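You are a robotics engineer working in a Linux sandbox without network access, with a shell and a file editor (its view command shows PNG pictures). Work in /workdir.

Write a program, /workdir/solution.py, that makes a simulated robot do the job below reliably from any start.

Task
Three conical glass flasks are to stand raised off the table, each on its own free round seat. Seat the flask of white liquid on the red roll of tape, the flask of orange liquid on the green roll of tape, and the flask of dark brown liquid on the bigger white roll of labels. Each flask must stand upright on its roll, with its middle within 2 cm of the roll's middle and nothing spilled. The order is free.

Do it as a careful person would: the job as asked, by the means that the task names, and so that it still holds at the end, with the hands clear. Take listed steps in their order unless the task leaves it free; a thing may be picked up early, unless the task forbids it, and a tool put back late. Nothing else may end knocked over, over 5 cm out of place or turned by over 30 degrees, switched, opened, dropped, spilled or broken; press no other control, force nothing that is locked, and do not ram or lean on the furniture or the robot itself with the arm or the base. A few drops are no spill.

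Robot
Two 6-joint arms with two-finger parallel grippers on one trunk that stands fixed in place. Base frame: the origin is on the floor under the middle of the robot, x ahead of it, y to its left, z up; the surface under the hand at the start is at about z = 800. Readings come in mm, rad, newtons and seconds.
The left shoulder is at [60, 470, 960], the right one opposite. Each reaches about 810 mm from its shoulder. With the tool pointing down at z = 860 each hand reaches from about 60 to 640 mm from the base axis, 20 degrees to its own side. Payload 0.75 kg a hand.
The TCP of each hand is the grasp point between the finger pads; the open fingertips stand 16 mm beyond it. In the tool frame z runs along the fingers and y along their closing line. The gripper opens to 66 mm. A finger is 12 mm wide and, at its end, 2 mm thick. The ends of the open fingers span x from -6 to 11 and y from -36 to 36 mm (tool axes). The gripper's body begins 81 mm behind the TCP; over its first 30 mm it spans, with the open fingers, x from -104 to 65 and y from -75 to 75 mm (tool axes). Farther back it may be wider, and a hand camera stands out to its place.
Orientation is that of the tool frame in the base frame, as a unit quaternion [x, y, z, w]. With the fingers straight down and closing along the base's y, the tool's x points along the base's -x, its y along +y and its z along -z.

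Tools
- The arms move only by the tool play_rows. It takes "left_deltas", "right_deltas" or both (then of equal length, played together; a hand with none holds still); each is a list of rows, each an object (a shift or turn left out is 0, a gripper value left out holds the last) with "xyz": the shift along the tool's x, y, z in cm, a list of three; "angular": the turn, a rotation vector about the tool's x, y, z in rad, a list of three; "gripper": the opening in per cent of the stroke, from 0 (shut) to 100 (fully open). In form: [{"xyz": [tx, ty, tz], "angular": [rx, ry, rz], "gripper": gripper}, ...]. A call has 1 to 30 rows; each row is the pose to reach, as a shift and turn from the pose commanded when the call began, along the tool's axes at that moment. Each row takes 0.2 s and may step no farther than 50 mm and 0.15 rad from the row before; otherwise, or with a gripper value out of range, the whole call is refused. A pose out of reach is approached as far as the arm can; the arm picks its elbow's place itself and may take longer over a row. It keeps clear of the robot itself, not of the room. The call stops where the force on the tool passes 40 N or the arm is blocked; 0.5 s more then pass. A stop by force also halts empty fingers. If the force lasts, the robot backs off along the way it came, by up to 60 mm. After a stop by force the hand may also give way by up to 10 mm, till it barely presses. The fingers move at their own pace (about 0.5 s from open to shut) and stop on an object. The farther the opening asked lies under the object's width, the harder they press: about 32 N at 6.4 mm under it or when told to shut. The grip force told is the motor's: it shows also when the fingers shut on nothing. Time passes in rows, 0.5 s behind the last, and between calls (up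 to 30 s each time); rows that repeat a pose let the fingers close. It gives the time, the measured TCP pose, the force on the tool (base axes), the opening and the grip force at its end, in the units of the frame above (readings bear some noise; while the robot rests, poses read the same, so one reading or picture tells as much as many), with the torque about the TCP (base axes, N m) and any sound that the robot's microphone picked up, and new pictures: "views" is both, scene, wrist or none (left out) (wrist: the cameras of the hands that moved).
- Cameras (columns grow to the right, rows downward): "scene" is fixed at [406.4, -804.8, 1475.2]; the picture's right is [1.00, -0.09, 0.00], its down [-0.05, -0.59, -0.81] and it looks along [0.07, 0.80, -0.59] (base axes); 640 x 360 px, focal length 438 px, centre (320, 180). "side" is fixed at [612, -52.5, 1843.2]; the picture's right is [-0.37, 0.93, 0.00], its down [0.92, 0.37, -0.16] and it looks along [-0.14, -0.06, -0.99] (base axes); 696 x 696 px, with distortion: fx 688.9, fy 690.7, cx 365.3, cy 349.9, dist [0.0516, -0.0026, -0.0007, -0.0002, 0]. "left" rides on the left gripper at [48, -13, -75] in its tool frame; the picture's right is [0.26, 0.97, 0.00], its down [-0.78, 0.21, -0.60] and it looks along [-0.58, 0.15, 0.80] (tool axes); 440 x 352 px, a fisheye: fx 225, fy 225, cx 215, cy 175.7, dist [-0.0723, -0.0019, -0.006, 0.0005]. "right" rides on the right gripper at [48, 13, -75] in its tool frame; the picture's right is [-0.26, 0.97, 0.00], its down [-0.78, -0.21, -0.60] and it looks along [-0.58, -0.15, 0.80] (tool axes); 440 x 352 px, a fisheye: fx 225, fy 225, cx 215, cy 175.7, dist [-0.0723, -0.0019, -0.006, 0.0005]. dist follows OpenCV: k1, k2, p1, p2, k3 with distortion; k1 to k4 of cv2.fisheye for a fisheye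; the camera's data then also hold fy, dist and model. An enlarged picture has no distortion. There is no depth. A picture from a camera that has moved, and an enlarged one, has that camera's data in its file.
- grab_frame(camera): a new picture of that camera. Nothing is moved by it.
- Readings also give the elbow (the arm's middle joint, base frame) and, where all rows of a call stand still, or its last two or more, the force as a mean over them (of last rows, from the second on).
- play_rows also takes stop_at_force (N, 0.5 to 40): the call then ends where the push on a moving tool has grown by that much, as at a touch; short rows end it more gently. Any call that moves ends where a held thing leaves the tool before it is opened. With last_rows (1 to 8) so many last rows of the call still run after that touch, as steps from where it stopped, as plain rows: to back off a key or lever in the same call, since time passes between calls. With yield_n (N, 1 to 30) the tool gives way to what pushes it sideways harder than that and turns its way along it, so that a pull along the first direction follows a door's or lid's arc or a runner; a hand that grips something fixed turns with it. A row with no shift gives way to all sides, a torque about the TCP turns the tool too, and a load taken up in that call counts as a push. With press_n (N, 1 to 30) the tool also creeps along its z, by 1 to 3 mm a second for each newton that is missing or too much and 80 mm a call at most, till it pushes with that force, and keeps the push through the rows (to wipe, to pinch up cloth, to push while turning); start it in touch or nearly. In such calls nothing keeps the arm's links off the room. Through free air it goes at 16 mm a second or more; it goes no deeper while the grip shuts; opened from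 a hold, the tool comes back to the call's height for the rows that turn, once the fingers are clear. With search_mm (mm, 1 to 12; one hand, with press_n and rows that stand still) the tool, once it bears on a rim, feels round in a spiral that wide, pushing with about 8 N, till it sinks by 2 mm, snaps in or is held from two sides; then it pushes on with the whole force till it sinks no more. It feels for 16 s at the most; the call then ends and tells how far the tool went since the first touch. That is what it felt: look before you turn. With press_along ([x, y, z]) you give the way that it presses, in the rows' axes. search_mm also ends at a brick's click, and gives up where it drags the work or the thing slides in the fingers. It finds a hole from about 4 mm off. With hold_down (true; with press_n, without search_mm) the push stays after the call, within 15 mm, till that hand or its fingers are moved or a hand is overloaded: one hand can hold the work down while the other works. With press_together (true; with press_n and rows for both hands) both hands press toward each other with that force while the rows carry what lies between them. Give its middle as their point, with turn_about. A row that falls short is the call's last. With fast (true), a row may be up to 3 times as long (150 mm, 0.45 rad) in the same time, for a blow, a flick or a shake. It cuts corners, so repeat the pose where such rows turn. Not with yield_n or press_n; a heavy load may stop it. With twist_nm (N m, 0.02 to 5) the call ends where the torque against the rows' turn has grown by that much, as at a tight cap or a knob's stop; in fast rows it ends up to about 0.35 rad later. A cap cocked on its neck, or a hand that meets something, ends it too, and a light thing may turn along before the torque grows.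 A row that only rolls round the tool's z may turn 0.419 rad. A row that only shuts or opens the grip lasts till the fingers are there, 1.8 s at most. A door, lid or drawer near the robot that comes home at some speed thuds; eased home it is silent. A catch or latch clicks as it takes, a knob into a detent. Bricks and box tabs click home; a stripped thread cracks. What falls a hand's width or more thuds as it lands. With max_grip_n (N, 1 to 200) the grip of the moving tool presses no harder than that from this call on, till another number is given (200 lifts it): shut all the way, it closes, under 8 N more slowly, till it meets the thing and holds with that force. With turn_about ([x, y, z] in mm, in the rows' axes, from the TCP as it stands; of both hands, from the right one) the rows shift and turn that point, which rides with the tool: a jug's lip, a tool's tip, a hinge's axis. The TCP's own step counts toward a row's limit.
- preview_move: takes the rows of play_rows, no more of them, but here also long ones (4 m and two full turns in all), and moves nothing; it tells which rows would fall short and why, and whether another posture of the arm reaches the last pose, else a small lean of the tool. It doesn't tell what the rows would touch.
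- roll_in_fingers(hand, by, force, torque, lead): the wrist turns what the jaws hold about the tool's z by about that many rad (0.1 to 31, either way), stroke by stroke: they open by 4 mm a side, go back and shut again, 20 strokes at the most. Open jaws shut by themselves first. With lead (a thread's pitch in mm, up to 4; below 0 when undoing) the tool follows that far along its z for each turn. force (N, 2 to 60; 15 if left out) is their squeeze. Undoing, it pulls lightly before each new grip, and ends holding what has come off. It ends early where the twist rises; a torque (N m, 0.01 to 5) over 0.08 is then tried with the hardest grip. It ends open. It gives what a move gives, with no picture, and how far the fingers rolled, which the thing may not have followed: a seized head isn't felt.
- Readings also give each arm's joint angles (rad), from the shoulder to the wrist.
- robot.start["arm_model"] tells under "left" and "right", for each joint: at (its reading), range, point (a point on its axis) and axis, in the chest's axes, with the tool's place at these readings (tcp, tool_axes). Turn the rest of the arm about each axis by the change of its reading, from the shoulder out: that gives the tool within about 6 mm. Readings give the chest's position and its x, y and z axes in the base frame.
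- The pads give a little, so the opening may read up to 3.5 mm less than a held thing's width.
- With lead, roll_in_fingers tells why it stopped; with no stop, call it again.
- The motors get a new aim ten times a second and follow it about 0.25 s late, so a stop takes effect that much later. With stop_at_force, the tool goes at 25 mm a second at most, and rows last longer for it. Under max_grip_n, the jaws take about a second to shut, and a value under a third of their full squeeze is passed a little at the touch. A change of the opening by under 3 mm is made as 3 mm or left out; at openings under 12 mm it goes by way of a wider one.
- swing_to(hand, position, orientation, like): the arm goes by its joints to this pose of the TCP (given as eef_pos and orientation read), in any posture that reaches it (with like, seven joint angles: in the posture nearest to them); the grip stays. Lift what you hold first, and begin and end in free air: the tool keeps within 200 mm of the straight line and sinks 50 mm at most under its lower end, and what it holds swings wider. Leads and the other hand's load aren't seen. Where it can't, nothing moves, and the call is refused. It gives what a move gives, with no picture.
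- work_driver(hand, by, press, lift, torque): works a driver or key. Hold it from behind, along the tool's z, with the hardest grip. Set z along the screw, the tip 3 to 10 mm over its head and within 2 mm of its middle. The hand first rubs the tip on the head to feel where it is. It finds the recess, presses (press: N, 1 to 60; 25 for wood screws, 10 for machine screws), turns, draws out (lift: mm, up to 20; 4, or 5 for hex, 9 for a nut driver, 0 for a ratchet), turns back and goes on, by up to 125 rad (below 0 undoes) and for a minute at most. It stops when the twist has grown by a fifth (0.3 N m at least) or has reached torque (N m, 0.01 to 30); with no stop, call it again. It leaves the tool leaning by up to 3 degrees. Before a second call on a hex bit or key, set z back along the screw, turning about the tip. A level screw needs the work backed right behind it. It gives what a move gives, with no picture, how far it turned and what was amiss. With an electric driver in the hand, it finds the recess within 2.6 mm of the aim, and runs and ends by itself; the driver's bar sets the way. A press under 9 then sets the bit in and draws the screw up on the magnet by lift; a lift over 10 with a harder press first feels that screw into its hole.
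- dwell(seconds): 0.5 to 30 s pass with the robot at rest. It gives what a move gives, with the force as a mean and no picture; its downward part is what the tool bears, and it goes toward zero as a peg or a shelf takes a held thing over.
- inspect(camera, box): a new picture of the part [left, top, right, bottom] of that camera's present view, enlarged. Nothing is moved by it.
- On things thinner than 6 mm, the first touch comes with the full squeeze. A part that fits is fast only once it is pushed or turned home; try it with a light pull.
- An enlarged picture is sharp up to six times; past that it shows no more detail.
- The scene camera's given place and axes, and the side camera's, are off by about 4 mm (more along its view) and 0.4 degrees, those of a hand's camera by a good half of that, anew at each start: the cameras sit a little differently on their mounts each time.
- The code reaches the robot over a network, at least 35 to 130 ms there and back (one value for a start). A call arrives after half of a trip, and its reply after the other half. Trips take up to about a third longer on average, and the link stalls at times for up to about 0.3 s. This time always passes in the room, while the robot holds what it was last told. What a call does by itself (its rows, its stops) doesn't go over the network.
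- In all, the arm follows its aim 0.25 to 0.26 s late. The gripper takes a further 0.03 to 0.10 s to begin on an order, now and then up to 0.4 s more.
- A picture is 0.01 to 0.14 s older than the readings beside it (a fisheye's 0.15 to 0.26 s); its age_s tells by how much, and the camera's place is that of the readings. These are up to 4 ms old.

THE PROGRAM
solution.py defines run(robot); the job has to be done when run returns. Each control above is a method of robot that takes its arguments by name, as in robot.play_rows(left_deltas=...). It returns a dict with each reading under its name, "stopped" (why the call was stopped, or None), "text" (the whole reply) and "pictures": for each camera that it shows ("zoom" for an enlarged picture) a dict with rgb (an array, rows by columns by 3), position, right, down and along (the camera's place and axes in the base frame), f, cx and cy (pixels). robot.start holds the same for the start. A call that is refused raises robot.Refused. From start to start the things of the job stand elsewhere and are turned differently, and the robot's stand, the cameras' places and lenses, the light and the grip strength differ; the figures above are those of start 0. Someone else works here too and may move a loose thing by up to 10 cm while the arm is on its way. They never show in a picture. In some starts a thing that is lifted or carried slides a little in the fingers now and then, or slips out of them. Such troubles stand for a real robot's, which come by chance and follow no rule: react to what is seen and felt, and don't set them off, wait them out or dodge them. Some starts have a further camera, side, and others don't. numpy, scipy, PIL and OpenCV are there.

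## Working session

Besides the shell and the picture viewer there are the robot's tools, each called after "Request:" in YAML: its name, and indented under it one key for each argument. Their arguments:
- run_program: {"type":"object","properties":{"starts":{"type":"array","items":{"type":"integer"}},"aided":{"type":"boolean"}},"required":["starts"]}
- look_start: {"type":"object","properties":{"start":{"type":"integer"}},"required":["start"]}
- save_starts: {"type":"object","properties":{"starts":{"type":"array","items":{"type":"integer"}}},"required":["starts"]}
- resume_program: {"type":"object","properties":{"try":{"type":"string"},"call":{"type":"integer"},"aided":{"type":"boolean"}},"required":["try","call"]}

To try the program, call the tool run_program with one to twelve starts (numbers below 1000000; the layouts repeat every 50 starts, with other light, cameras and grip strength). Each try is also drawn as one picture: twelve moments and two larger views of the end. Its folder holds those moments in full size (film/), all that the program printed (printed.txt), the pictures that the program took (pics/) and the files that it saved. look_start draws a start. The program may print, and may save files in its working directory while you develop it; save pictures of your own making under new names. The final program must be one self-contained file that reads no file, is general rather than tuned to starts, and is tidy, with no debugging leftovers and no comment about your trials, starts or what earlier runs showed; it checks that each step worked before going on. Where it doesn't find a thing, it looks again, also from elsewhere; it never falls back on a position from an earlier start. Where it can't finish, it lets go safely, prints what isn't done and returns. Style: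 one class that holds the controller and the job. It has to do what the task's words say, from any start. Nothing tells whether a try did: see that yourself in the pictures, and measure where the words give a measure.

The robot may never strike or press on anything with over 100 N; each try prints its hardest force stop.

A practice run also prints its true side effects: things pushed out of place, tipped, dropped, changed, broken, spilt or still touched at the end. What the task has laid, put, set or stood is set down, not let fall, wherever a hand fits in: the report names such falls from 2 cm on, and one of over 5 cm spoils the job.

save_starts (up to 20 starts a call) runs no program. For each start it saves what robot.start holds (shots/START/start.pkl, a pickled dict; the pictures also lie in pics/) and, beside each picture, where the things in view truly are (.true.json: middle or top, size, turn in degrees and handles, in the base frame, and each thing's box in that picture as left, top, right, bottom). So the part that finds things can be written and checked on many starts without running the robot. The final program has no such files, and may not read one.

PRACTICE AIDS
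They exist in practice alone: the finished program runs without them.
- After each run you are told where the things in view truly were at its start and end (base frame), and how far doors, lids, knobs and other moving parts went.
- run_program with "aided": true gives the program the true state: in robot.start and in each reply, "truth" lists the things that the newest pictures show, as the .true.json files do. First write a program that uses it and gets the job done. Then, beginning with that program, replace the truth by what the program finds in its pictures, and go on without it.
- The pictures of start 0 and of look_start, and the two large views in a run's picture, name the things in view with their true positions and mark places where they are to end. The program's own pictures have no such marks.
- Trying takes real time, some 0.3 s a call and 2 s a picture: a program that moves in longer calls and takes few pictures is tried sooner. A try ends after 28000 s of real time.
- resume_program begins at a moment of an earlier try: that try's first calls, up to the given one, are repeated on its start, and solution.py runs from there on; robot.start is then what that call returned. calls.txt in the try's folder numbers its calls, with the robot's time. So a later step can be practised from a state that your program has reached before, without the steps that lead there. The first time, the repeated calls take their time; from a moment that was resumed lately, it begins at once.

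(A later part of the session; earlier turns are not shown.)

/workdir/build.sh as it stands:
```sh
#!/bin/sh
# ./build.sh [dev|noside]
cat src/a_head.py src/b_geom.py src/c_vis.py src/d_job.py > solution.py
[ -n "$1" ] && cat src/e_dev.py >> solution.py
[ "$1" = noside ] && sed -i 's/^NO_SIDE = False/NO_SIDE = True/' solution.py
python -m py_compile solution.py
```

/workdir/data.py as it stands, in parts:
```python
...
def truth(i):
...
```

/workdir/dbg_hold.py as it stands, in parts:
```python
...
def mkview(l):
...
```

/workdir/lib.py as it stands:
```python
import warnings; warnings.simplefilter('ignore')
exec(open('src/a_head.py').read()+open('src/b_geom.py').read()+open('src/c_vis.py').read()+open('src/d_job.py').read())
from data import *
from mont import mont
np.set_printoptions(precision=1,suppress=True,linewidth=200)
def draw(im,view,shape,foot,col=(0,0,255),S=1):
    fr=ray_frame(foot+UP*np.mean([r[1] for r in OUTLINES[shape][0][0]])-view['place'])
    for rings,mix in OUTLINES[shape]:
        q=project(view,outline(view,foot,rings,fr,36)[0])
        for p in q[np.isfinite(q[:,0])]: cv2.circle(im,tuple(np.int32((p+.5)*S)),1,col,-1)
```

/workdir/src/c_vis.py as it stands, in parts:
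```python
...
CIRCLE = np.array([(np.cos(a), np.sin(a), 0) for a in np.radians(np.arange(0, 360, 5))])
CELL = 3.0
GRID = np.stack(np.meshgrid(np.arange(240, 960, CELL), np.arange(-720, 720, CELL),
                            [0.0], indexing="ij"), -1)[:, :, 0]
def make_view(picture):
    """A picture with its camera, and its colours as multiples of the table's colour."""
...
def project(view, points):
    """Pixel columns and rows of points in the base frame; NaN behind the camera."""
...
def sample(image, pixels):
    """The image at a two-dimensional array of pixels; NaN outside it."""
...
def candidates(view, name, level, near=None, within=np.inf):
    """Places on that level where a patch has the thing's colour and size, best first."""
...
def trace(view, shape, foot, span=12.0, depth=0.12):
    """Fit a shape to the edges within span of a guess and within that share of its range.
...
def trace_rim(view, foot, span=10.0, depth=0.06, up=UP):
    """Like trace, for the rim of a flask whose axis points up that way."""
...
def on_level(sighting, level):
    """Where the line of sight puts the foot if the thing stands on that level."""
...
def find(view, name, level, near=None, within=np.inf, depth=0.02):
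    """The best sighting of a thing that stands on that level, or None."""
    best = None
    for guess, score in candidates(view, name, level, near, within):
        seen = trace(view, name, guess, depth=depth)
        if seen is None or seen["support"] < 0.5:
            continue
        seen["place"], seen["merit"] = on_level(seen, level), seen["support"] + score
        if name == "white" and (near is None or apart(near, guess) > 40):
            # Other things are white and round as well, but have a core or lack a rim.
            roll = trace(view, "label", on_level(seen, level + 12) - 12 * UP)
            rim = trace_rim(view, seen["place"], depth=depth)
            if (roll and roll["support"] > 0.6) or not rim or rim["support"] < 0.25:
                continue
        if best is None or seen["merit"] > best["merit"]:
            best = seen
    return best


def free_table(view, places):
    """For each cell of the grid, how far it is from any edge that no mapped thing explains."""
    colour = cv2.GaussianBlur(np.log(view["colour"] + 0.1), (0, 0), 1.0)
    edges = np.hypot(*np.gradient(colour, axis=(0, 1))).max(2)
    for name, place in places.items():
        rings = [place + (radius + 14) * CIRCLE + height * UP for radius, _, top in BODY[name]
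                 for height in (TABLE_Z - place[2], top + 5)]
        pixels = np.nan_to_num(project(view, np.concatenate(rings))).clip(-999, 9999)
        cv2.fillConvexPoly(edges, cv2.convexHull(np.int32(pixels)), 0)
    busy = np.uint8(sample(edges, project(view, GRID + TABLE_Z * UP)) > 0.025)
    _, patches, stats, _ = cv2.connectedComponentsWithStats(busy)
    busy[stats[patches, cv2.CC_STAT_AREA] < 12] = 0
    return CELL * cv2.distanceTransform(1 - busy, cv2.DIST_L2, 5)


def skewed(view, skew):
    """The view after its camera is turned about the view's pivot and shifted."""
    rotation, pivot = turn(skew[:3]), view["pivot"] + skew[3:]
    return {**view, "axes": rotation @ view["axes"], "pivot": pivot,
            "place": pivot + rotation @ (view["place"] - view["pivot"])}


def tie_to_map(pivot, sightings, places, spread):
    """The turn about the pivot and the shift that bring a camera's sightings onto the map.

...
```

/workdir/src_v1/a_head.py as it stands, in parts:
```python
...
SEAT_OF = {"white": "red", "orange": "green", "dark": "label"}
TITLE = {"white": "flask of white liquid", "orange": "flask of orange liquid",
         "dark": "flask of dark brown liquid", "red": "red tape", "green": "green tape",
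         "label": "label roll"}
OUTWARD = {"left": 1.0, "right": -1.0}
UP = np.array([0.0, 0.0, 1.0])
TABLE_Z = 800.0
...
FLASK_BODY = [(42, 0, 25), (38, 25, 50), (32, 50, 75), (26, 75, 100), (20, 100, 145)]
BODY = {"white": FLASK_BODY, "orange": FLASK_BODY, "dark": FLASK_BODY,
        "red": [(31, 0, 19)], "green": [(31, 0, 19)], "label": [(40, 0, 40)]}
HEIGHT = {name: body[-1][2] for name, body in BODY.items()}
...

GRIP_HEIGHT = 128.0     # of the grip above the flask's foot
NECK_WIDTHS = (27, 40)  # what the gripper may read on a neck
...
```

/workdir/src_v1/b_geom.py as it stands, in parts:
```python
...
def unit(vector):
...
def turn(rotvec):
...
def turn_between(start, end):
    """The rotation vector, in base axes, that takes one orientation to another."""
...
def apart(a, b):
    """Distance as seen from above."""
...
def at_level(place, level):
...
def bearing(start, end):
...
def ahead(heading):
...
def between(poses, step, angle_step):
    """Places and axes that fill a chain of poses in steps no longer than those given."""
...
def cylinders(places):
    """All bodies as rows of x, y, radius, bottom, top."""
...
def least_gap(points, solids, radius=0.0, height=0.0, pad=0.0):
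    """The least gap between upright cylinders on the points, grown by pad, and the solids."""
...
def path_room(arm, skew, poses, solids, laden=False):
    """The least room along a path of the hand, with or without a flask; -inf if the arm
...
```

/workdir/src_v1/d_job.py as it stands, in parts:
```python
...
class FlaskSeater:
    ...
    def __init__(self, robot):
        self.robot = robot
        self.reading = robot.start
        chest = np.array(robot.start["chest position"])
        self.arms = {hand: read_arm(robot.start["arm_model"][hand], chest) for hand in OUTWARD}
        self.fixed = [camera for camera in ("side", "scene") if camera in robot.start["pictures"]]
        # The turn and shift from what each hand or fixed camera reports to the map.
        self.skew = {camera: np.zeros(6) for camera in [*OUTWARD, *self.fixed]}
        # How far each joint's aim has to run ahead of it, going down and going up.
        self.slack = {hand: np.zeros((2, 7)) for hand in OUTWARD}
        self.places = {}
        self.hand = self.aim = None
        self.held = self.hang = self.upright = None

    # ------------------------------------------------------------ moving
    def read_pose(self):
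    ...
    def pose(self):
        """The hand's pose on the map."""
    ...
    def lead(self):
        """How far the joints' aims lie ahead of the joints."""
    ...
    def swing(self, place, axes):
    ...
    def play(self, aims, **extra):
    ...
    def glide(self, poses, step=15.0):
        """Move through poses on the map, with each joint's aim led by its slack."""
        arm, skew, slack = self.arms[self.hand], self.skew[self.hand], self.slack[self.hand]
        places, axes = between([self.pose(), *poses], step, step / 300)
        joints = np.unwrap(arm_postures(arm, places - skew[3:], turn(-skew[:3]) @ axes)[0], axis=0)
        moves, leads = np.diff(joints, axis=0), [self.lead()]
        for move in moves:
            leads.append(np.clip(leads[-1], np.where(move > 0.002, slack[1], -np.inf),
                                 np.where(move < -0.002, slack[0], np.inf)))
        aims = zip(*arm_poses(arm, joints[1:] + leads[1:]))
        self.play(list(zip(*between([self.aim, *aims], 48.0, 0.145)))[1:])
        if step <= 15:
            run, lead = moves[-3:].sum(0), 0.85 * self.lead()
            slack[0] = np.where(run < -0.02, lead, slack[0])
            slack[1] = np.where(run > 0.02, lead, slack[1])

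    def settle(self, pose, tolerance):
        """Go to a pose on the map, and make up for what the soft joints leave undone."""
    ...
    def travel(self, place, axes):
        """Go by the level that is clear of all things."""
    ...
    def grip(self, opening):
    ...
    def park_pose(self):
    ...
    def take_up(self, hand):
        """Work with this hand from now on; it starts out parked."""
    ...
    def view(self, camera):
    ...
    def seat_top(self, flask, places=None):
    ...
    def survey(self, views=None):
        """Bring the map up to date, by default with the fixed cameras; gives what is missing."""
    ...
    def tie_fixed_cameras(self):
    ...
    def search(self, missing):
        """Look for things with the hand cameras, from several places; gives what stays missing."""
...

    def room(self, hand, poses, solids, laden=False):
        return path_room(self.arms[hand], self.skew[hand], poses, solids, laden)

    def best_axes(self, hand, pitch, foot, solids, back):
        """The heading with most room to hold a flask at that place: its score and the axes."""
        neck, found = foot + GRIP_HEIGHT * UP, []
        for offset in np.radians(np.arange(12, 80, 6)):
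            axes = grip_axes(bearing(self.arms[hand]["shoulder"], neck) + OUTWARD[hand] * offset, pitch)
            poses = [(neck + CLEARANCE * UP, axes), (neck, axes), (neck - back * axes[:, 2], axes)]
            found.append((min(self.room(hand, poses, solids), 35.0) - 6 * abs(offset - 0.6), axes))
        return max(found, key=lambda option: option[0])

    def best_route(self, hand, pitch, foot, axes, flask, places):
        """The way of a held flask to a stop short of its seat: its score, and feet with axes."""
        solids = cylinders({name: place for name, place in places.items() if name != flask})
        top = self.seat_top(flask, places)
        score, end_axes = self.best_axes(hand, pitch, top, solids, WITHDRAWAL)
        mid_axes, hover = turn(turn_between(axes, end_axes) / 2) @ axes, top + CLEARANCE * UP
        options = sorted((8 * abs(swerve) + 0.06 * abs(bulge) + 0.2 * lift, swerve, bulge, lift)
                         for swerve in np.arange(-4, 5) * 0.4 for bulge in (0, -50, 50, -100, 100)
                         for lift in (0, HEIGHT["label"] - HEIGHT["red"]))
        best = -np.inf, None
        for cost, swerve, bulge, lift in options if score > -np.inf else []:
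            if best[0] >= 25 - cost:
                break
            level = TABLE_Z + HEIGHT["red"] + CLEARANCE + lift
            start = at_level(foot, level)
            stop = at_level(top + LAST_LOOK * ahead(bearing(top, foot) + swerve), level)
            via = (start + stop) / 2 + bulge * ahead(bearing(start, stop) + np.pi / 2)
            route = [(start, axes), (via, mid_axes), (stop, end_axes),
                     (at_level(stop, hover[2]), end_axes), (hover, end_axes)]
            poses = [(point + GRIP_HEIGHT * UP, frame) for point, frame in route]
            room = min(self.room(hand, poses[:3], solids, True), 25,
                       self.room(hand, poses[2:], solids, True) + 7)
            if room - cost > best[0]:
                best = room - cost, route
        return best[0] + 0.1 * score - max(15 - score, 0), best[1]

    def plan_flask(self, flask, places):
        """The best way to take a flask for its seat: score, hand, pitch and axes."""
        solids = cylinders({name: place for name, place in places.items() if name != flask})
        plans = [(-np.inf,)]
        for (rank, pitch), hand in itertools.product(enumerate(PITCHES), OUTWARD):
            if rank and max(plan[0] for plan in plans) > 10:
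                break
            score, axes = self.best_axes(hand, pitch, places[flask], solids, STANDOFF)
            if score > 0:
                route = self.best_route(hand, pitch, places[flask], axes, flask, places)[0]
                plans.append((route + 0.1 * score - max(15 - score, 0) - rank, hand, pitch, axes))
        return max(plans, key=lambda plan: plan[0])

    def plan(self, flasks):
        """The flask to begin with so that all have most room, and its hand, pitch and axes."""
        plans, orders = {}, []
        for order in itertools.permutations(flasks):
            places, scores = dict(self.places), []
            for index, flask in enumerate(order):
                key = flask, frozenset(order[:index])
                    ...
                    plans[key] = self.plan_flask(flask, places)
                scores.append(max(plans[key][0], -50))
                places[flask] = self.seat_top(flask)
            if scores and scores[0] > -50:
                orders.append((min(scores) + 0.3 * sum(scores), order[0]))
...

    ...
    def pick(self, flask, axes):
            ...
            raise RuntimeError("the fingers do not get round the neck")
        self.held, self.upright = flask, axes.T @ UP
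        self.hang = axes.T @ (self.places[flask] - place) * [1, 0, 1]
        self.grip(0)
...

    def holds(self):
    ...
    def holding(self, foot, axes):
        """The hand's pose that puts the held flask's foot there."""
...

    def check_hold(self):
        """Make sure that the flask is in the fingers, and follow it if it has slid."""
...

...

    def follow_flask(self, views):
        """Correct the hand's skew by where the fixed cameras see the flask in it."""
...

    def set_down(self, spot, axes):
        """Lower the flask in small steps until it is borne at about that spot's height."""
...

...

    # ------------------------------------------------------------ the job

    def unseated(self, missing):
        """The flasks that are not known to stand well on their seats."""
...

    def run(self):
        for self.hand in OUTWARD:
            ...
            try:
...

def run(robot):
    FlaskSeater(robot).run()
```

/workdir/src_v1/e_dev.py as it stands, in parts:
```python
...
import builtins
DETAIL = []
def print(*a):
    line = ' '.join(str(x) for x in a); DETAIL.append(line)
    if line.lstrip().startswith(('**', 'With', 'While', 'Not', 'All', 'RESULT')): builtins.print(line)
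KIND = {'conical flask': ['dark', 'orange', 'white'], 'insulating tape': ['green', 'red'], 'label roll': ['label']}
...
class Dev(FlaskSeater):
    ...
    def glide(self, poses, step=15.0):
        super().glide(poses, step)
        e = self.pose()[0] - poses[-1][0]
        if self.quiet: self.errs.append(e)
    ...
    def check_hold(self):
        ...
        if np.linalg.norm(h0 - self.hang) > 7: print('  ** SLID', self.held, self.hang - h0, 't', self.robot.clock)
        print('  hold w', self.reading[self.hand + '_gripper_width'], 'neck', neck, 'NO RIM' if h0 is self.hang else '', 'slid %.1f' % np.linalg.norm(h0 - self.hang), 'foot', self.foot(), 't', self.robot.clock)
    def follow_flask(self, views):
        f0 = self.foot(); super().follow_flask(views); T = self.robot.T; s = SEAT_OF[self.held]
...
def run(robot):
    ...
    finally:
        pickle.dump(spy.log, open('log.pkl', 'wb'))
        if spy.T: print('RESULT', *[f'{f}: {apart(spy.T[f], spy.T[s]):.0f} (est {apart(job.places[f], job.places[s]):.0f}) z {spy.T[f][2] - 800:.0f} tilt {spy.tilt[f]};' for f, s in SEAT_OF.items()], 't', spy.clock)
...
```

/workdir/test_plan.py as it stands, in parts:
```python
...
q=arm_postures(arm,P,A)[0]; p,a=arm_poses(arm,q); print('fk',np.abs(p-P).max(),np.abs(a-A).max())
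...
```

View /workdir/tmp/a.png

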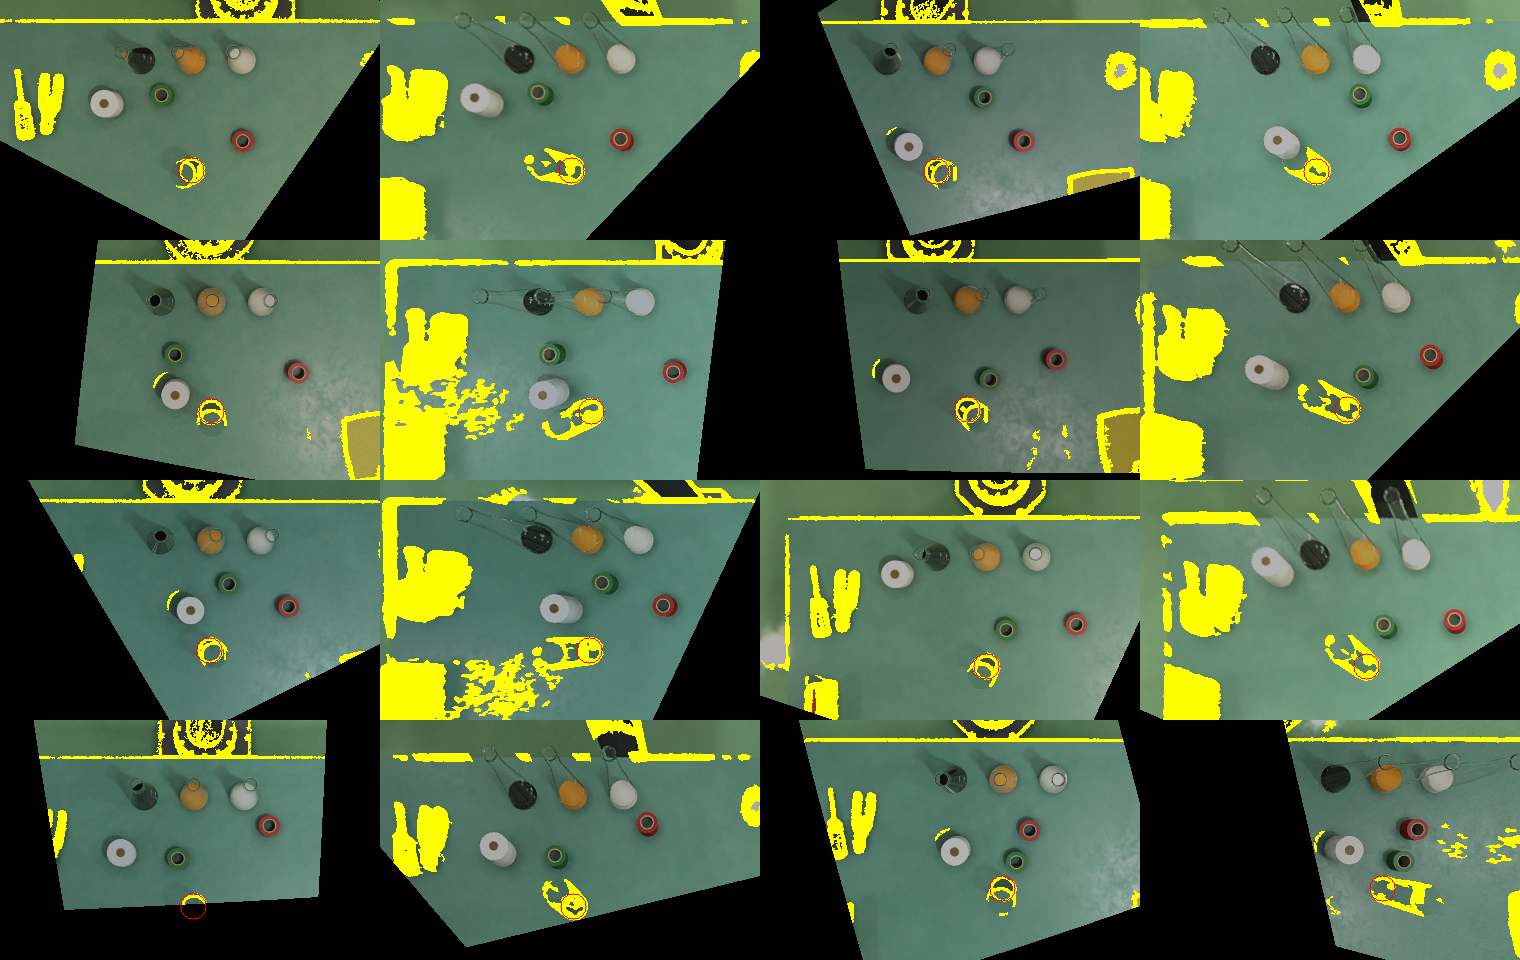

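```bash
cd /workdir; python - <<'E'
s=open('src/c_vis.py').read()
a=s.index('def free_table'); b=s.index('def skewed')
s=s[:a]+'''def free_table(view, places):
    """For each cell of the grid, how far it is from any edge that no mapped thing explains."""
    fine, broad = (cv2.GaussianBlur(np.log(view["colour"] + 0.1), (0, 0), blur)
                   for blur in (0.8, 1.6))
    edges = cv2.GaussianBlur(np.abs(fine - broad).max(2), (0, 0), 1.0)
    for name, place in places.items():
        rings = [place + (radius + 12) * CIRCLE + (top + 5) * UP for radius, _, top in BODY[name]]
        rings.append(at_level(place, TABLE_Z) + (BODY[name][0][0] + 28) * CIRCLE)
        pixels = np.nan_to_num(project(view, np.concatenate(rings))).clip(-999, 9999)
        cv2.fillConvexPoly(edges, cv2.convexHull(np.int32(pixels)), 0)
    edges = sample(edges, project(view, GRID + TABLE_Z * UP))
    busy = np.uint8(edges > np.nanmedian(edges) + 0.009)
    _, patches, stats, _ = cv2.connectedComponentsWithStats(busy)
    busy[stats[patches, cv2.CC_STAT_AREA] < 20] = 0
    return CELL * cv2.distanceTransform(1 - busy, cv2.DIST_L2, 5)


def least_free(free, places):
    """The least free distance at these places; 0 off the grid."""
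    cells = (places[None, :, 1::-1] - GRID[0, 0, 1::-1]) / CELL
    return float(np.nan_to_num(sample(free, cells)).min())


'''+s[b:]
open('src/c_vis.py','w').write(s)

s=open('src/a_head.py').read()
a=s.index('GRIP_HEIGHT =')
s=s[:a]+'''GRIP_HEIGHT = 121.0     # of the grip above the flask's foot
NECK_WIDTHS = (27, 41)  # what the gripper may read on a neck
MOST_SLIDE = 8.0        # a flask that slides farther in the fingers is gripped anew
STANDOFF = 100.0        # where the straight way in to a neck begins
WITHDRAWAL = 60.0       # the straight way out
CLEARANCE = 16.0        # under a carried flask
LAST_LOOK = 108.0       # a carried flask stops this short of its seat, to leave it in view
TRANSIT_Z = 1100.0
MOVE_RANGE = 135.0      # how far from its last place a thing is looked for first
WELL_SEATED = 13.0
PITCHES = np.radians([30, 38, 20, 10])
# Heights that a flask may be carried over, and their costs: a low flask has no far to fall.
CARRY_OVER = {0: 0, HEIGHT["red"]: 8, HEIGHT["label"]: 20, HEIGHT["white"]: 45}
ATTEMPTS = 7            # for each flask
'''
open('src/a_head.py','w').write(s)

s=open('src/d_job.py').read()
def rep(a,b,new):
    global s
    i=s.index(a); j=s.index(b,i+1) if b else len(s)
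    s=s[:i]+new+s[j:]
s=s.replace('''        self.places = {}
        self.hand = self.aim = None
        self.held = self.hang = self.upright = None
''','''        self.places, self.free = {}, None
        self.hand = self.aim = None
        # The flask in the hand, its foot and axis in the tool frame, and the way it came.
        self.held = self.hang = self.upright = self.trail = None
''')
s=s.replace('''        moves, leads = np.diff(joints, axis=0), [self.lead()]
        for move in moves:
            leads.append(np.clip(leads[-1], np.where(move > 0.002, slack[1], -np.inf),
                                 np.where(move < -0.002, slack[0], np.inf)))
''','''        moves, leads = np.diff(joints, axis=0), [self.lead()]
        down, up = 0.88 * slack + 0.12 * slack[::-1]
        for move in moves:
            leads.append(np.clip(leads[-1], np.where(move > 0.002, up, -np.inf),
                                 np.where(move < -0.002, down, np.inf)))
''').replace('moves[-3:].sum(0), 0.85 * self.lead()','moves[-3:].sum(0), self.lead()')
rep('    def best_route','    def plan_flask','''    def best_route(self, hand, pitch, foot, axes, flask, places):
        """The way of a held flask to above its seat: its score, and the stages' feet and axes.

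        The flask keeps low and crosses the seat's edge along the fingers' closing line,
        so that it stays upright if it slips.
        """
        solids = self.obstacles(flask, places)
        top = self.seat_top(flask, places)
        score, end_axes = self.best_axes(hand, pitch, top, solids, WITHDRAWAL)
        mid_axes, hover = turn(turn_between(axes, end_axes) / 2) @ axes, top + CLEARANCE * UP
        heading = bearing(top, top + end_axes[:, 2])
        options = []
        for side in heading + np.radians(np.arange(0, 360, 15)):
            stop = hover + LAST_LOOK * ahead(side)
            room = self.laden_room(hand, [(stop, end_axes), (hover, end_axes)], solids) + 7
            cost = 14 * np.cos(side - heading) ** 2 + 0.04 * (apart(foot, stop) - apart(foot, top))
            options += [(cost + 0.06 * abs(bulge) + toll, room, side, bulge, height)
                        for height, toll in CARRY_OVER.items() if room > 10
                        for bulge in (0, -50, 50, -100, 100)]
        best = -np.inf, None
        for cost, room, side, bulge, height in sorted(options) if score > 3 else []:
            if best[0] >= min(room, 25) - cost:
                continue
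            start, edge = at_level(foot, TABLE_Z + height + CLEARANCE), hover + LAST_LOOK * ahead(side)
            stop = at_level(edge, start[2])
            via = (start + stop) / 2 + bulge * ahead(bearing(start, stop) + np.pi / 2)
            route = [(start, axes), (via, mid_axes), (stop, end_axes), (edge, end_axes),
                     (hover, end_axes)]
            cost += np.clip(56 - least_free(self.free, between(route, 10.0, np.inf)[0]), 0, 30)
            if best[0] < min(room, 25) - cost:
                room = min(room, 25, self.laden_room(hand, route[:4], solids))
                if room > 5 and room - cost > best[0]:
                    best = room - cost, route
        return best[0] + 0.1 * score - max(15 - score, 0), best[1]

''')
rep('    def room(self','    def best_axes','''    def obstacles(self, flask, places=None):
        return cylinders({name: place for name, place in (places or self.places).items()
                          if name != flask})

    def room(self, hand, poses, solids):
        return path_room(self.arms[hand], self.skew[hand], poses, solids)

    def laden_room(self, hand, route, solids):
        poses = [(foot + GRIP_HEIGHT * UP, axes) for foot, axes in route]
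        return path_room(self.arms[hand], self.skew[hand], poses, solids, laden=True)

''')
s=s.replace('''        solids = cylinders({name: place for name, place in places.items() if name != flask})
        plans = [''','''        solids = self.obstacles(flask, places)
        plans = [''')
s=s.replace('''        self.held, self.upright = flask, axes.T @ UP
''','''        self.held, self.upright, self.trail = flask, axes.T @ UP, [self.places[flask]]
''')
rep('    def check_hold','    def follow_flask','''    def feel_flask(self):
        """Make sure that the flask is in the fingers; gives how far it has slid down in them."""
        if not self.holds():
            raise RuntimeError("the fingers do not hold the neck")
        view, (place, axes) = self.view(self.hand), self.pose()
        up = axes @ self.upright
        rim = trace_rim(view, place - (GRIP_HEIGHT + 11) * up, 18.0, 0.3, up)
        if rim and rim["support"] > 0.25:
            self.hang = axes.T @ (rim["foot"] - place)
        return -self.hang @ self.upright - GRIP_HEIGHT

    def check_hold(self):
        if self.feel_flask() > MOST_SLIDE:
            raise RuntimeError("the flask has slid in the fingers")

    def carry(self, flask, pitch):
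        """Bring the flask over its seat, and find a new way whenever something has moved."""
        self.survey()
        for _ in range(4):
            planned = dict(self.places)
            route = self.best_route(self.hand, pitch, self.foot(), self.pose()[1], flask, planned)[1]
            if route is None:
                raise RuntimeError(f"there is no way to the {TITLE[SEAT_OF[flask]]}")
            for stage, (foot, axes) in zip(("lift", "via", "stop", "rise", "hover"), route):
                if stage == "hover":
                    foot = self.seat_top(flask) + CLEARANCE * UP
                self.settle(self.holding(foot, axes), 4.0 if stage == "rise" else 6.0)
                self.trail.append(foot)
                self.check_hold()
                if stage in ("stop", "hover"):
                    views = [self.view(camera) for camera in self.fixed]
                    self.survey(views)
                    self.follow_flask(views)
                if max(apart(self.places[name], planned[name]) for name in planned) > 12:
                    break
            else:
                return axes
        raise RuntimeError("the things do not stay in place")

''')
rep('    def set_down','    # ------------------------------------------------------------ the job','''    def lower(self, level):
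        """Lower the flask in small steps until it is borne, which should be about at that level."""
        if self.foot()[2] > level + 9:
            self.glide([self.holding(at_level(self.foot(), level + 7), self.pose()[1])])
        free_aim, stalls = self.aim, 0
        while stalls < (2 if self.foot()[2] < level + 2 else 4):
            (place, axes), before = self.pose(), self.foot()[2]
            if before < level - 10:
                raise RuntimeError("nothing bears the flask")
            self.glide([(place - 4 * UP, axes)])
            stalls = stalls + 1 if before - self.foot()[2] < 1.2 else 0
            if not stalls:
                free_aim = self.aim
        self.play([free_aim])

    def set_down(self, spot, axes):
        self.settle(self.holding(at_level(spot, max(self.foot()[2], spot[2] + 12)), axes), 5.0)
        self.lower(spot[2])
        self.feel_flask()
        if self.foot()[2] > spot[2] + 12:
            raise RuntimeError("the flask meets something too high")
        self.let_go(spot[2])

    def let_go(self, level):
        if self.held:
            self.places[self.held], self.held = at_level(self.foot(), level), None
        self.grip(100)

    def put_aside(self):
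        """Stand the held flask on the table: where it is, or else back along the way it came."""
        self.feel_flask()
        solids, axes = self.obstacles(self.held), self.pose()[1]
        way = [(foot, axes) for foot in [self.foot(), *self.trail[::-1]]]
        spots = between(way, 15.0, np.inf)[0]
        for count, spot in enumerate(spots):
            spot = at_level(spot, TABLE_Z)
            if least_gap(spot, solids, FLASK_BODY[0][0], HEIGHT[self.held]) > 12:
                break
        else:
            raise RuntimeError("there is no free spot for the flask")
        if count:
            level = spots[:count + 1, 2].max()
            self.settle(self.holding(at_level(self.foot(), max(level, self.trail[-1][2])), axes), 5.0)
            self.glide([self.holding(at_level(point, self.foot()[2]), axes) for point in spots[:count + 1]])
        self.lower(TABLE_Z)
        self.let_go(TABLE_Z)

    def withdraw(self):
        self.let_go(TABLE_Z)
        place, axes = self.pose()
        if place[2] < TRANSIT_Z - 50:
            self.glide([(place - WITHDRAWAL * axes[:, 2], axes)])
        self.travel(*self.park_pose())

    def attempt(self, step, *arguments):
        """Do a step; a setback in it is told and gives False."""
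        try:
            step(*arguments)
        except (RuntimeError, self.robot.Refused) as trouble:
            print(f"Setback of the {self.hand} hand: {trouble}")
            return False
        return True

    def clear(self):
        """Put down what the hand still holds, and take the hand out of the way."""
        for step, *arguments in [[self.put_aside]] * 2 + [[self.lower, TABLE_Z]]:
            if self.held:
                self.reading = self.robot.dwell(seconds=0.5)
            if self.holds():
                self.attempt(step, *arguments)
        for _ in range(3):
            if self.attempt(self.withdraw):
                return

''')
rep('    def run(self)','def run(robot)','''    def seat(self, flask, hand, pitch, axes):
        self.take_up(hand)
        self.pick(flask, axes)
        axes = self.carry(flask, pitch)
        self.set_down(self.seat_top(flask), axes)

    def park(self):
        place, axes = self.park_pose()
        self.swing(place + [0, -90 * OUTWARD[self.hand], 30], self.read_pose()[1])
        self.swing(place, axes)

    def run(self):
        for self.hand in OUTWARD:
            self.attempt(self.park)
        self.tie_fixed_cameras()
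        attempts = dict.fromkeys(SEAT_OF, 0)
        while True:
            views = [self.view(camera) for camera in self.fixed]
            missing = self.search(self.survey(views))
            self.free = free_table(views[0], self.places)
            left = self.unseated(missing)
            plan = self.plan([flask for flask in left if attempts[flask] < ATTEMPTS
                              and not {flask, SEAT_OF[flask]} & missing])
            if plan is None:
                break
            attempts[plan[0]] += 1
            self.attempt(self.seat, *plan)
            self.clear()
        for flask in left:
            print(f"Not done: the {TITLE[flask]} is not seated on the {TITLE[SEAT_OF[flask]]}.")
        if not left:
            print("All three flasks are seated.")


''')
s=s.replace('scores.append(max(plans[key][0], -50))','scores.append(max(plans[key][0], -99))').replace('scores[0] > -50','scores[0] > -99')
open('src/d_job.py','w').write(s)
E
cat test_plan.py; python test_fix.py
```

```text
from lib import *
import time
class R: pass
s=start(3); arm=read_arm(s['arm_model']['left'],np.array(s['chest position']))
P=np.array([[500.,100,950]]); A=grip_axes(.1,.5)[None]
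q=arm_postures(arm,P,A)[0]; p,a=arm_poses(arm,q); print('fk',np.abs(p-P).max(),np.abs(a-A).max())
for i in range(50):
    r=R(); r.start=start(i); j=FlaskSeater(r); j.places=truth(i); todo=list(SEAT_OF); out=[]; t=time.time()
    while todo:
        f,h,p,a=j.plan(todo); sc=j.plan_flask(f,j.places)[0]; s,route=j.best_route(h,p,j.places[f],a,f,j.places)
        L=sum(apart(x[0],y[0]) for x,y in zip(route,route[1:]))-apart(route[0][0],route[-1][0])
        out.append(f'{f[:2]} {h[0]} p{np.degrees(p):.0f} s{sc:.0f} z{route[0][0][2]-800:.0f} +{L:.0f}')
        todo.remove(f); j.places[f]=j.seat_top(f)
    print(i,' | '.join(out),'%.1fs'%(time.time()-t))
  miss scene 9 white
  miss scene 12 white
  miss scene 13 white
  miss scene 22 white
  miss scene 37 white
  miss scene 43 white
scene white err [ 6.75 23.64] sup [0.59 0.62 0.66 0.92] merit [1.07 1.3  1.56 1.92]
scene orange err [ 6.96 20.26] sup [0.75 0.86 0.89 0.98] merit [1.71 1.77 1.77 1.97]
scene dark err [ 6.79 21.36] sup [0.75 0.83 0.87 0.97] merit [1.53 1.65 1.69 1.87]
scene red err [ 6.27 24.6 ] sup [0.61 0.62 0.63 0.88] merit [1.57 1.58 1.6  1.83]
scene green err [ 6.2  18.13] sup [0.96 0.97 0.97 1.  ] merit [1.53 1.55 1.57 1.73]
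scene label err [ 6.45 18.24] sup [0.78 0.78 0.8  0.94] merit [1.74 1.74 1.75 1.78]
  miss side 15 white
  miss side 20 orange
  miss side 25 white
  miss side 37 dark
side white err [3.61 9.85] sup [0.52 0.65 0.69 0.83] merit [1.25 1.39 1.39 1.78]
side orange err [3.68 9.25] sup [0.6  0.64 0.65 0.84] merit [1.3  1.45 1.48 1.74]
side dark err [3.93 8.6 ] sup [0.55 0.55 0.57 0.71] merit [1.18 1.19 1.25 1.5 ]
side red err [3.87 8.4 ] sup [0.61 0.62 0.62 0.76] merit [1.59 1.6  1.61 1.74]
side green err [3.95 8.69] sup [0.83 0.84 0.88 0.94] merit [1.63 1.7  1.75 1.81]
side label err [3.95 9.09] sup [0.81 0.85 0.89 0.98] merit [1.81 1.85 1.89 1.97]
55.87984609603882
```

```bash
cd /workdir; cat > dbg_white.py <<'E'
from lib import *
np.set_printoptions(precision=2)
for cam in ('scene','side'):
  tr=[];fa=[]
  for i in range(60):
    v=make_view(start(i)['pictures'][cam]); T=truth(i)
    for guess,score in candidates(v,'white',800):
        seen=trace(v,'white',guess,depth=.02)
        if seen is None or seen['support']<.5: continue
        p=on_level(seen,800); roll=trace(v,'label',on_level(seen,812)-12*UP); rim=trace_rim(v,p,depth=.02)
        row=(round(float(rim['support']),2) if rim else 0,i,round(float(roll['support']),2) if roll else 0,round(float(seen['support']+score),2),int(apart(p,T['label'])))
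        (tr if apart(p,T['white'])<26 else fa).append(row)
  print(cam,'true',sorted(tr)[:9],len(tr)); print('   false',sorted([f for f in fa if f[2]<=.6])[::-1][:9],len(fa))
E
python dbg_white.py
```

```text
scene true [(0.16, 12, 0.02, 1.97, 418), (0.2, 9, 0.11, 1.92, 427), (0.2, 13, 0.0, 1.93, 392), (0.22, 37, 0.0, 1.91, 319), (0.24, 43, 0.15, 1.93, 406), (0.25, 22, 0.0, 1.92, 312), (0.27, 40, 0.0, 1.86, 369), (0.31, 21, 0.07, 1.88, 343), (0.35, 31, 0.04, 1.83, 400)] 60
   false [(0.23, 7, 0.17, 0.86, 470), (0.21, 53, 0.21, 1.12, 476), (0.09, 11, 0.22, 1.03, 541), (0.06, 54, 0.0, 1.33, 397), (0.03, 19, 0.24, 1.41, 619), (0.03, 13, 0.34, 1.38, 764)] 82
side true [(0.35, 8, 0.0, 1.85, 416), (0.37, 45, 0.0, 1.79, 438), (0.38, 19, 0.03, 1.69, 241), (0.38, 51, 0.0, 1.78, 451), (0.39, 46, 0.0, 1.71, 426), (0.4, 1, 0.14, 1.67, 451), (0.4, 9, 0.0, 1.83, 424), (0.4, 14, 0.11, 1.86, 402), (0.41, 4, 0.12, 1.8, 409)] 58
   false [(0.04, 45, 0.31, 1.38, 781)] 80
```

```bash
cd /workdir; python - <<'E'
s=open('src/c_vis.py').read()
s=s.replace('''            if (roll and roll["support"] > 0.6) or not rim or rim["support"] < 0.25:
''','''            if (roll and roll["support"] > 0.6
                    or not rim or rim["support"] < max(0.12, (1.65 - seen["merit"]) / 2)):
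''')
open('src/c_vis.py','w').write(s)
E
cat > dbg_look.py <<'E'
from lib import *
from dbg_hold import mkview
np.set_printoptions(precision=2)
rows=[]
for s in (4,6,7,9,11,12,13,15):
    L=pickle.load(open(f'runs/008_start{s}/log.pkl','rb'))
    for i,l in enumerate(L[:-1]):
        if l['stage']!='look': continue
        l=dict(l); l['skew']=L[i+1]['skew']; v=mkview(l)
        for n in SEAT_OF:
            p=l['places'][n]; d=np.linalg.norm(p-v['place'])
            if d<330:
                r=trace_rim(v,p,14,.1); q=trace_rim(v,p+[0,45,0],14,.1)
                if r: 
                    e=r['foot']-p; al=e@r['ray']
                    rows.append((r['support'],np.linalg.norm(e-al*r['ray']),al,d,q['support'] if q else 0))
R=np.array(rows)
for lo,hi in ((0,.15),(.15,.25),(.25,.4),(.4,.6),(.6,1)):
    m=(R[:,0]>=lo)&(R[:,0]<hi)
    if m.any(): print(lo,hi,m.sum(),'lat',np.percentile(R[m,1],[50,90,100]),'along',np.percentile(R[m,2],[0,10,50,90,100]),'d',np.median(R[m,3]).round())
print('false',np.percentile(R[:,4],[50,90,98,100]))
E
python dbg_look.py; sed -i 's/j.places=truth(i);/j.places=truth(i); j.free=free_table(make_view(r.start["pictures"]["scene"]),j.places)*0+np.float32(np.linalg.norm(GRID-(j.places["orange"]+[330,0,0])*[1,1,0],axis=-1)-38);/' test_plan.py
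python - <<'E'
s=open('/workdir/test_plan.py').read()
s=s.replace("z{route[0][0][2]-800:.0f} +{L:.0f}","z{route[0][0][2]-800:.0f} +{L:.0f} x{np.degrees(np.arccos(abs(unit(route[4][0]-route[3][0])@route[4][1][:,1]))):.0f}")
open('/workdir/test_plan.py','w').write(s)
E
python test_plan.py
```

```text
0 0.15 3 lat [25.85 26.63 26.82] along [-44.34 -43.89 -42.09 -35.27 -33.57] d 322.0
0.25 0.4 22 lat [ 1.59 15.17 16.6 ] along [-23.08  -8.52   3.43  15.38  25.66] d 272.0
0.4 0.6 54 lat [ 1.19  3.41 20.  ] along [-7.5  -3.69  0.01  3.92 42.16] d 280.0
0.6 1 55 lat [0.65 1.97 4.21] along [-4.86 -1.58  0.    0.05  1.58] d 239.0
false [0.16 0.35 0.56 0.7 ]
fk 8.526512829121202e-14 3.469446951953614e-16
0 da r p30 s30 z16 +90 x15 | wh l p30 s28 z16 +126 x15 | or r p30 s24 z16 +95 x15 0.7s
1 wh l p30 s32 z16 +22 x15 | da r p30 s31 z16 +53 x15 | or r p30 s28 z16 +124 x15 0.8s
2 da r p30 s29 z16 +97 x15 | or r p30 s27 z16 +96 x30 | wh r p30 s31 z16 +0 x30 0.8s
3 wh l p30 s29 z16 +111 x15 | or r p30 s28 z16 +63 x30 | da r p30 s29 z16 +100 x15 0.7s
4 wh l p30 s29 z16 +98 x15 | da r p30 s24 z16 +171 x15 | or r p30 s31 z16 +54 x15 0.9s
5 or r p30 s21 z16 +0 x75 | wh l p30 s31 z16 +60 x15 | da r p30 s26 z16 +172 x0 0.9s
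6 wh l p30 s25 z16 +146 x15 | or l p30 s33 z16 +12 x15 | da r p30 s31 z16 +56 x15 0.7s
7 wh l p30 s30 z16 +84 x15 | da r p30 s27 z16 +103 x15 | or r p30 s31 z16 +49 x15 1.0s
8 wh l p30 s29 z16 +103 x15 | da r p30 s29 z16 +105 x15 | or r p30 s26 z16 +116 x30 0.8s
9 wh l p30 s30 z16 +78 x15 | or l p30 s27 z16 +18 x45 | da r p30 s29 z16 +98 x15 0.7s
10 wh l p30 s27 z16 +2 x45 | or l p30 s32 z16 +34 x15 | da r p30 s28 z16 +110 x15 0.8s
11 wh l p30 s28 z16 +124 x15 | or l p30 s30 z16 +74 x15 | da r p30 s31 z16 +62 x15 0.8s
12 wh l p30 s30 z16 +89 x15 | or l p30 s26 z16 +107 x30 | da r p30 s32 z16 +23 x15 0.7s
13 wh l p30 s30 z16 +71 x15 | or r p30 s26 z16 +36 x45 | da r p30 s27 z16 +92 x30 0.6s
14 da r p30 s30 z16 +91 x15 | wh l p30 s31 z16 +59 x15 | or r p30 s29 z16 +34 x30 0.7s
15 or l p30 s23 z16 +21 x60 | wh l p30 s31 z16 +57 x15 | da r p30 s29 z16 +104 x15 0.9s
16 da r p30 s30 z16 +73 x15 | or r p30 s26 z16 +118 x30 | wh l p30 s30 z16 +79 x15 0.8s
17 wh l p30 s28 z16 +124 x15 | or l p30 s30 z16 +75 x15 | da r p30 s31 z16 +58 x15 0.9s
18 wh l p30 s28 z16 +124 x15 | or r p30 s30 z16 +78 x15 | da r p30 s31 z16 +56 x15 0.8s
19 wh l p30 s29 z16 +98 x15 | or r p30 s26 z16 +27 x45 | da r p30 s31 z16 +63 x15 0.8s
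20 wh l p30 s31 z16 +67 x15 | da r p30 s30 z16 +95 x15 | or r p30 s29 z16 +105 x15 0.8s
21 wh l p30 s30 z16 +89 x15 | or r p30 s23 z16 +16 x60 | da r p30 s28 z16 +100 x15 0.6s
22 wh l p30 s29 z16 +115 x15 | or r p30 s25 z16 +62 x45 | da r p30 s31 z16 +65 x15 0.7s
23 wh l p30 s29 z16 +100 x15 | da r p30 s27 z16 +104 x30 | or r p30 s31 z16 +68 x15 1.2s
24 wh l p30 s31 z16 +53 x15 | da r p30 s31 z16 +63 x15 | or r p30 s29 z16 +117 x15 0.8s
25 wh l p30 s29 z16 +119 x15 | da r p30 s29 z16 +103 x15 | or r p30 s25 z16 +48 x45 0.6s
26 or l p30 s29 z16 +127 xnan | wh l p30 s29 z16 +98 x15 | da r p30 s29 z16 +107 x15 0.7s
27 or r p30 s24 z16 +6 x60 | wh l p30 s30 z16 +74 x15 | da r p30 s28 z16 +76 x30 0.7s
28 wh l p30 s29 z16 +113 x15 | or l p30 s27 z16 +17 x45 | da r p30 s30 z16 +77 x15 0.7s
29 wh l p30 s30 z16 +92 x15 | or l p30 s32 z16 +45 x15 | da r p30 s30 z16 +92 x15 1.0s
30 wh l p30 s29 z16 +97 x15 | or r p30 s30 z16 +81 x15 | da r p30 s29 z16 +106 x15 0.7s
31 da r p30 s27 z16 +99 x30 | or l p30 s25 z16 +53 x45 | wh r p30 s30 z16 +15 x30 0.8s
32 wh l p30 s32 z16 +35 x15 | or r p30 s26 z16 +25 x45 | da r p30 s27 z16 +92 x30 0.7s
33 wh l p30 s31 z16 +69 x15 | da r p30 s28 z16 +27 x30 | or r p30 s31 z16 +50 x15 0.7s
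34 wh l p30 s30 z16 +86 x15 | or l p30 s28 z16 +16 x30 | da r p30 s31 z16 +48 x15 0.7s
35 wh l p30 s30 z16 +94 x15 | da r p30 s27 z16 +94 x15 | or r p30 s31 z16 +49 x15 1.0s
36 wh l p30 s29 z16 +120 x15 | or r p30 s28 z16 +71 x30 | da r p30 s31 z16 +60 x15 0.8s
37 wh l p30 s31 z16 +52 x15 | or r p30 s29 z16 +39 x30 | da r p30 s30 z16 +78 x15 0.7s
38 wh l p30 s32 z16 +32 x15 | or r p30 s30 z16 +95 x15 | da r p30 s30 z16 +92 x15 0.8s
39 da r p30 s26 z16 +38 x45 | or r p30 s27 z16 +7 x45 | wh l p30 s30 z16 +77 x15 1.3s
40 wh l p30 s30 z16 +79 x15 | da r p30 s27 z16 +84 x30 | or r p30 s30 z16 +88 x15 0.8s
41 wh l p30 s31 z16 +63 x15 | or r p30 s25 z16 +16 x45 | da r p30 s27 z16 +73 x30 0.8s
42 wh l p30 s30 z16 +85 x15 | or l p30 s26 z16 +35 x45 | da r p30 s27 z16 +84 x30 0.9s
43 wh l p30 s29 z16 +103 x15 | or l p30 s31 z16 +50 x15 | da r p30 s30 z16 +90 x15 0.7s
44 wh l p30 s30 z16 +51 x15 | or r p30 s30 z16 +77 x15 | da r p30 s31 z16 +68 x15 0.7s
45 wh l p30 s30 z16 +80 x15 | or l p30 s29 z16 +106 x15 | da r p30 s29 z16 +99 x15 0.8s
46 wh l p30 s30 z16 +80 x15 | da r p30 s29 z16 +36 x30 | or r p30 s31 z16 +60 x15 0.7s
47 wh l p30 s32 z16 +39 x15 | da r p30 s25 z16 +101 x30 | or r p30 s28 z16 +76 x30 0.8s
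48 da r p30 s30 z16 +79 x15 | or r p30 s24 z16 +74 x45 | wh l p30 s29 z16 +99 x15 0.8s
49 wh l p30 s28 z16 +123 x15 | or l p30 s31 z16 +48 x15 | da r p30 s30 z16 +94 x15 0.7s
```

```bash
cd /workdir; python - <<'E'
s=open('src/e_dev.py').read()
s=s.replace("('**', 'With', 'While', 'Not', 'All', 'RESULT')","('**', 'Setback', 'Not', 'RESULT')")
s=s.replace('''    def check_hold(self):
        h0 = self.hang; super().check_hold(); self.just = self.held''','''    def feel_flask(self):
        h0 = self.hang; out = super().feel_flask(); self.just = self.held''')
s=s.replace("""'foot', self.foot(), 't', self.robot.clock)
""","""'foot', self.foot(), 't', self.robot.clock, *(('zerr %.1f' % (self.foot() - self.robot.T[self.held])[2], 'tilt', self.robot.tilt[self.held]) if self.held in self.robot.fresh else ()))
        return out
""")
s=s.replace('''    def set_down(self, spot, axes):
        self.zs = []; self.stage = 'down'
        try: super().set_down(spot, axes)
        finally: self.stage = ''; print('  down', np.array(self.zs) - spot[2], 'xy', (self.foot() - spot)[:2])''','''    def lower(self, level):
        self.zs = []; self.stage = 'down'
        try: super().lower(level)
        finally: self.stage = ''; print('  down', np.array(self.zs) - level, 'xy', (self.foot() - self.seat_top(self.held))[:2])''')
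s=s.replace('''        super().glide(poses, step)
''','''        q0 = np.array(self.reading[self.hand + '_joint angles']); l0 = self.lead()
        super().glide(poses, step)
        LEADS.append(dict(hand=self.hand, q0=q0, q=np.array(self.reading[self.hand + '_joint angles']), l0=l0, lead=self.lead(), held=self.held, step=step, stage=self.stage, err=self.pose()[0] - poses[-1][0], slack=self.slack[self.hand].copy()))
''').replace('DETAIL = []','DETAIL = []; LEADS = []').replace("pickle.dump(spy.log, open('log.pkl', 'wb'))","pickle.dump(spy.log, open('log.pkl', 'wb')); pickle.dump(LEADS, open('leads.pkl', 'wb'))")
open('src/e_dev.py','w').write(s)
E
./build.sh dev
```

```text
(no output)
```

Request:
run_program:
  starts: [8,10,15,16]
  aided: true

```text
start 8: the program ran to its end; ended at 133 s after 144 calls; force stops 0; side effects: none; picture: runs/010_start8/film.png
truly, at the start (base frame, mm): conical flask middle [420.0, 100.0, 872.0], turned 180.0 degrees; insulating tape middle [529.0, 58.0, 809.0], turned 79.0 degrees; conical flask middle [420.0, -50.0, 872.0], turned 180.0 degrees; insulating tape middle [548.0, -64.0, 809.0], turned 0.0 degrees; conical flask middle [420.0, -200.0, 872.0], turned 180.0 degrees; label roll middle [620.0, -263.0, 820.0], turned 80.0 degrees
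truly, at the end (base frame, mm): conical flask middle [531.0, 52.0, 891.0], turned -176.0 degrees; conical flask middle [548.0, -65.0, 891.0], turned -176.0 degrees; insulating tape middle [550.0, -67.0, 809.0], turned 1.0 degrees; conical flask middle [621.0, -258.0, 912.0], turned 164.0 degrees; label roll middle [620.0, -263.0, 820.0], turned 80.0 degrees; pliers middle [550.0, -478.0, 808.0], turned -5.0 degrees; cross screwdriver middle [550.0, -550.0, 815.0], turned -170.0 degrees; sponge middle [450.0, 840.0, 816.0]
RESULT white: 3 (est 7) z 19 tilt 0; orange: 3 (est 0) z 19 tilt 0; dark: 5 (est 4) z 40 tilt 0; t 132.5

start 10: the program ran to its end; ended at 141 s after 143 calls; force stops 0; side effects: none; picture: runs/010_start10/film.png
truly, at the start (base frame, mm): conical flask middle [420.0, 150.0, 872.0], turned 180.0 degrees; insulating tape middle [503.0, 250.0, 809.0], turned 34.0 degrees; conical flask middle [420.0, 0.0, 872.0], turned 180.0 degrees; insulating tape middle [532.0, 131.0, 809.0], turned -15.0 degrees; conical flask middle [420.0, -150.0, 872.0], turned 180.0 degrees; label roll middle [615.0, -178.0, 820.0], turned 130.0 degrees
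truly, at the end (base frame, mm): conical flask middle [502.0, 252.0, 891.0], turned -166.0 degrees; insulating tape middle [506.0, 248.0, 809.0], turned 34.0 degrees; conical flask middle [535.0, 126.0, 891.0], turned -164.0 degrees; conical flask middle [613.0, -181.0, 912.0], turned 169.0 degrees; label roll middle [615.0, -178.0, 820.0], turned 129.0 degrees; cross screwdriver middle [550.0, -500.0, 815.0], turned -170.0 degrees; pliers middle [550.0, -428.0, 808.0], turned -5.0 degrees
RESULT white: 6 (est 2) z 19 tilt 0; orange: 6 (est 5) z 19 tilt 0; dark: 4 (est 3) z 40 tilt 0; t 140.6

start 15: the program ran to its end; ended at 135 s after 142 calls; force stops 0; side effects: none; picture: runs/010_start15/film.png
truly, at the start (base frame, mm): conical flask middle [420.0, 250.0, 872.0], turned -180.0 degrees; insulating tape middle [571.0, 179.0, 809.0], turned 95.0 degrees; conical flask middle [420.0, 100.0, 872.0], turned -180.0 degrees; insulating tape middle [664.0, 140.0, 809.0], turned 170.0 degrees; conical flask middle [420.0, -50.0, 872.0], turned -180.0 degrees; label roll middle [629.0, -38.0, 820.0], turned 129.0 degrees; pliers middle [550.0, -328.0, 808.0], turned -5.0 degrees; glass beaker middle [750.0, 100.0, 850.0], turned 180.0 degrees; cross screwdriver middle [550.0, -400.0, 815.0], turned -170.0 degrees
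truly, at the end (base frame, mm): conical flask middle [572.0, 184.0, 891.0], turned -177.0 degrees; insulating tape middle [573.0, 178.0, 809.0], turned 95.0 degrees; conical flask middle [666.0, 144.0, 891.0], turned -163.0 degrees; insulating tape middle [665.0, 141.0, 809.0], turned 169.0 degrees; conical flask middle [622.0, -31.0, 912.0], turned 171.0 degrees; label roll middle [629.0, -38.0, 820.0], turned 129.0 degrees; cross screwdriver middle [550.0, -400.0, 815.0], turned -170.0 degrees; pliers middle [550.0, -328.0, 808.0], turned -5.0 degrees
RESULT white: 6 (est 5) z 19 tilt 0; orange: 3 (est 5) z 19 tilt 0; dark: 10 (est 11) z 40 tilt 0; t 134.4

start 16: the program ran to its end; ended at 138 s after 144 calls; force stops 0; side effects: none; picture: runs/010_start16/film.png
truly, at the start (base frame, mm): conical flask middle [420.0, 100.0, 872.0], turned 180.0 degrees; insulating tape middle [544.0, 30.0, 809.0], turned 91.0 degrees; conical flask middle [420.0, -50.0, 872.0], turned 180.0 degrees; insulating tape middle [551.0, -70.0, 809.0], turned -45.0 degrees; conical flask middle [420.0, -200.0, 872.0], turned 180.0 degrees; label roll middle [590.0, -345.0, 820.0], turned -88.0 degrees; pliers middle [550.0, -478.0, 808.0], turned -5.0 degrees; cross screwdriver middle [550.0, -550.0, 815.0], turned -170.0 degrees
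truly, at the end (base frame, mm): conical flask middle [539.0, 26.0, 891.0], turned 167.0 degrees; conical flask middle [546.0, -71.0, 891.0], turned 177.0 degrees; insulating tape middle [552.0, -73.0, 809.0], turned -45.0 degrees; conical flask middle [590.0, -348.0, 912.0], turned 155.0 degrees; label roll middle [590.0, -345.0, 820.0], turned -88.0 degrees; pliers middle [550.0, -478.0, 808.0], turned -5.0 degrees; cross screwdriver middle [550.0, -550.0, 815.0], turned -170.0 degrees; sponge middle [450.0, 840.0, 816.0]
RESULT white: 5 (est 6) z 19 tilt 0; orange: 6 (est 4) z 19 tilt 0; dark: 3 (est 7) z 40 tilt 0; t 137.7
```

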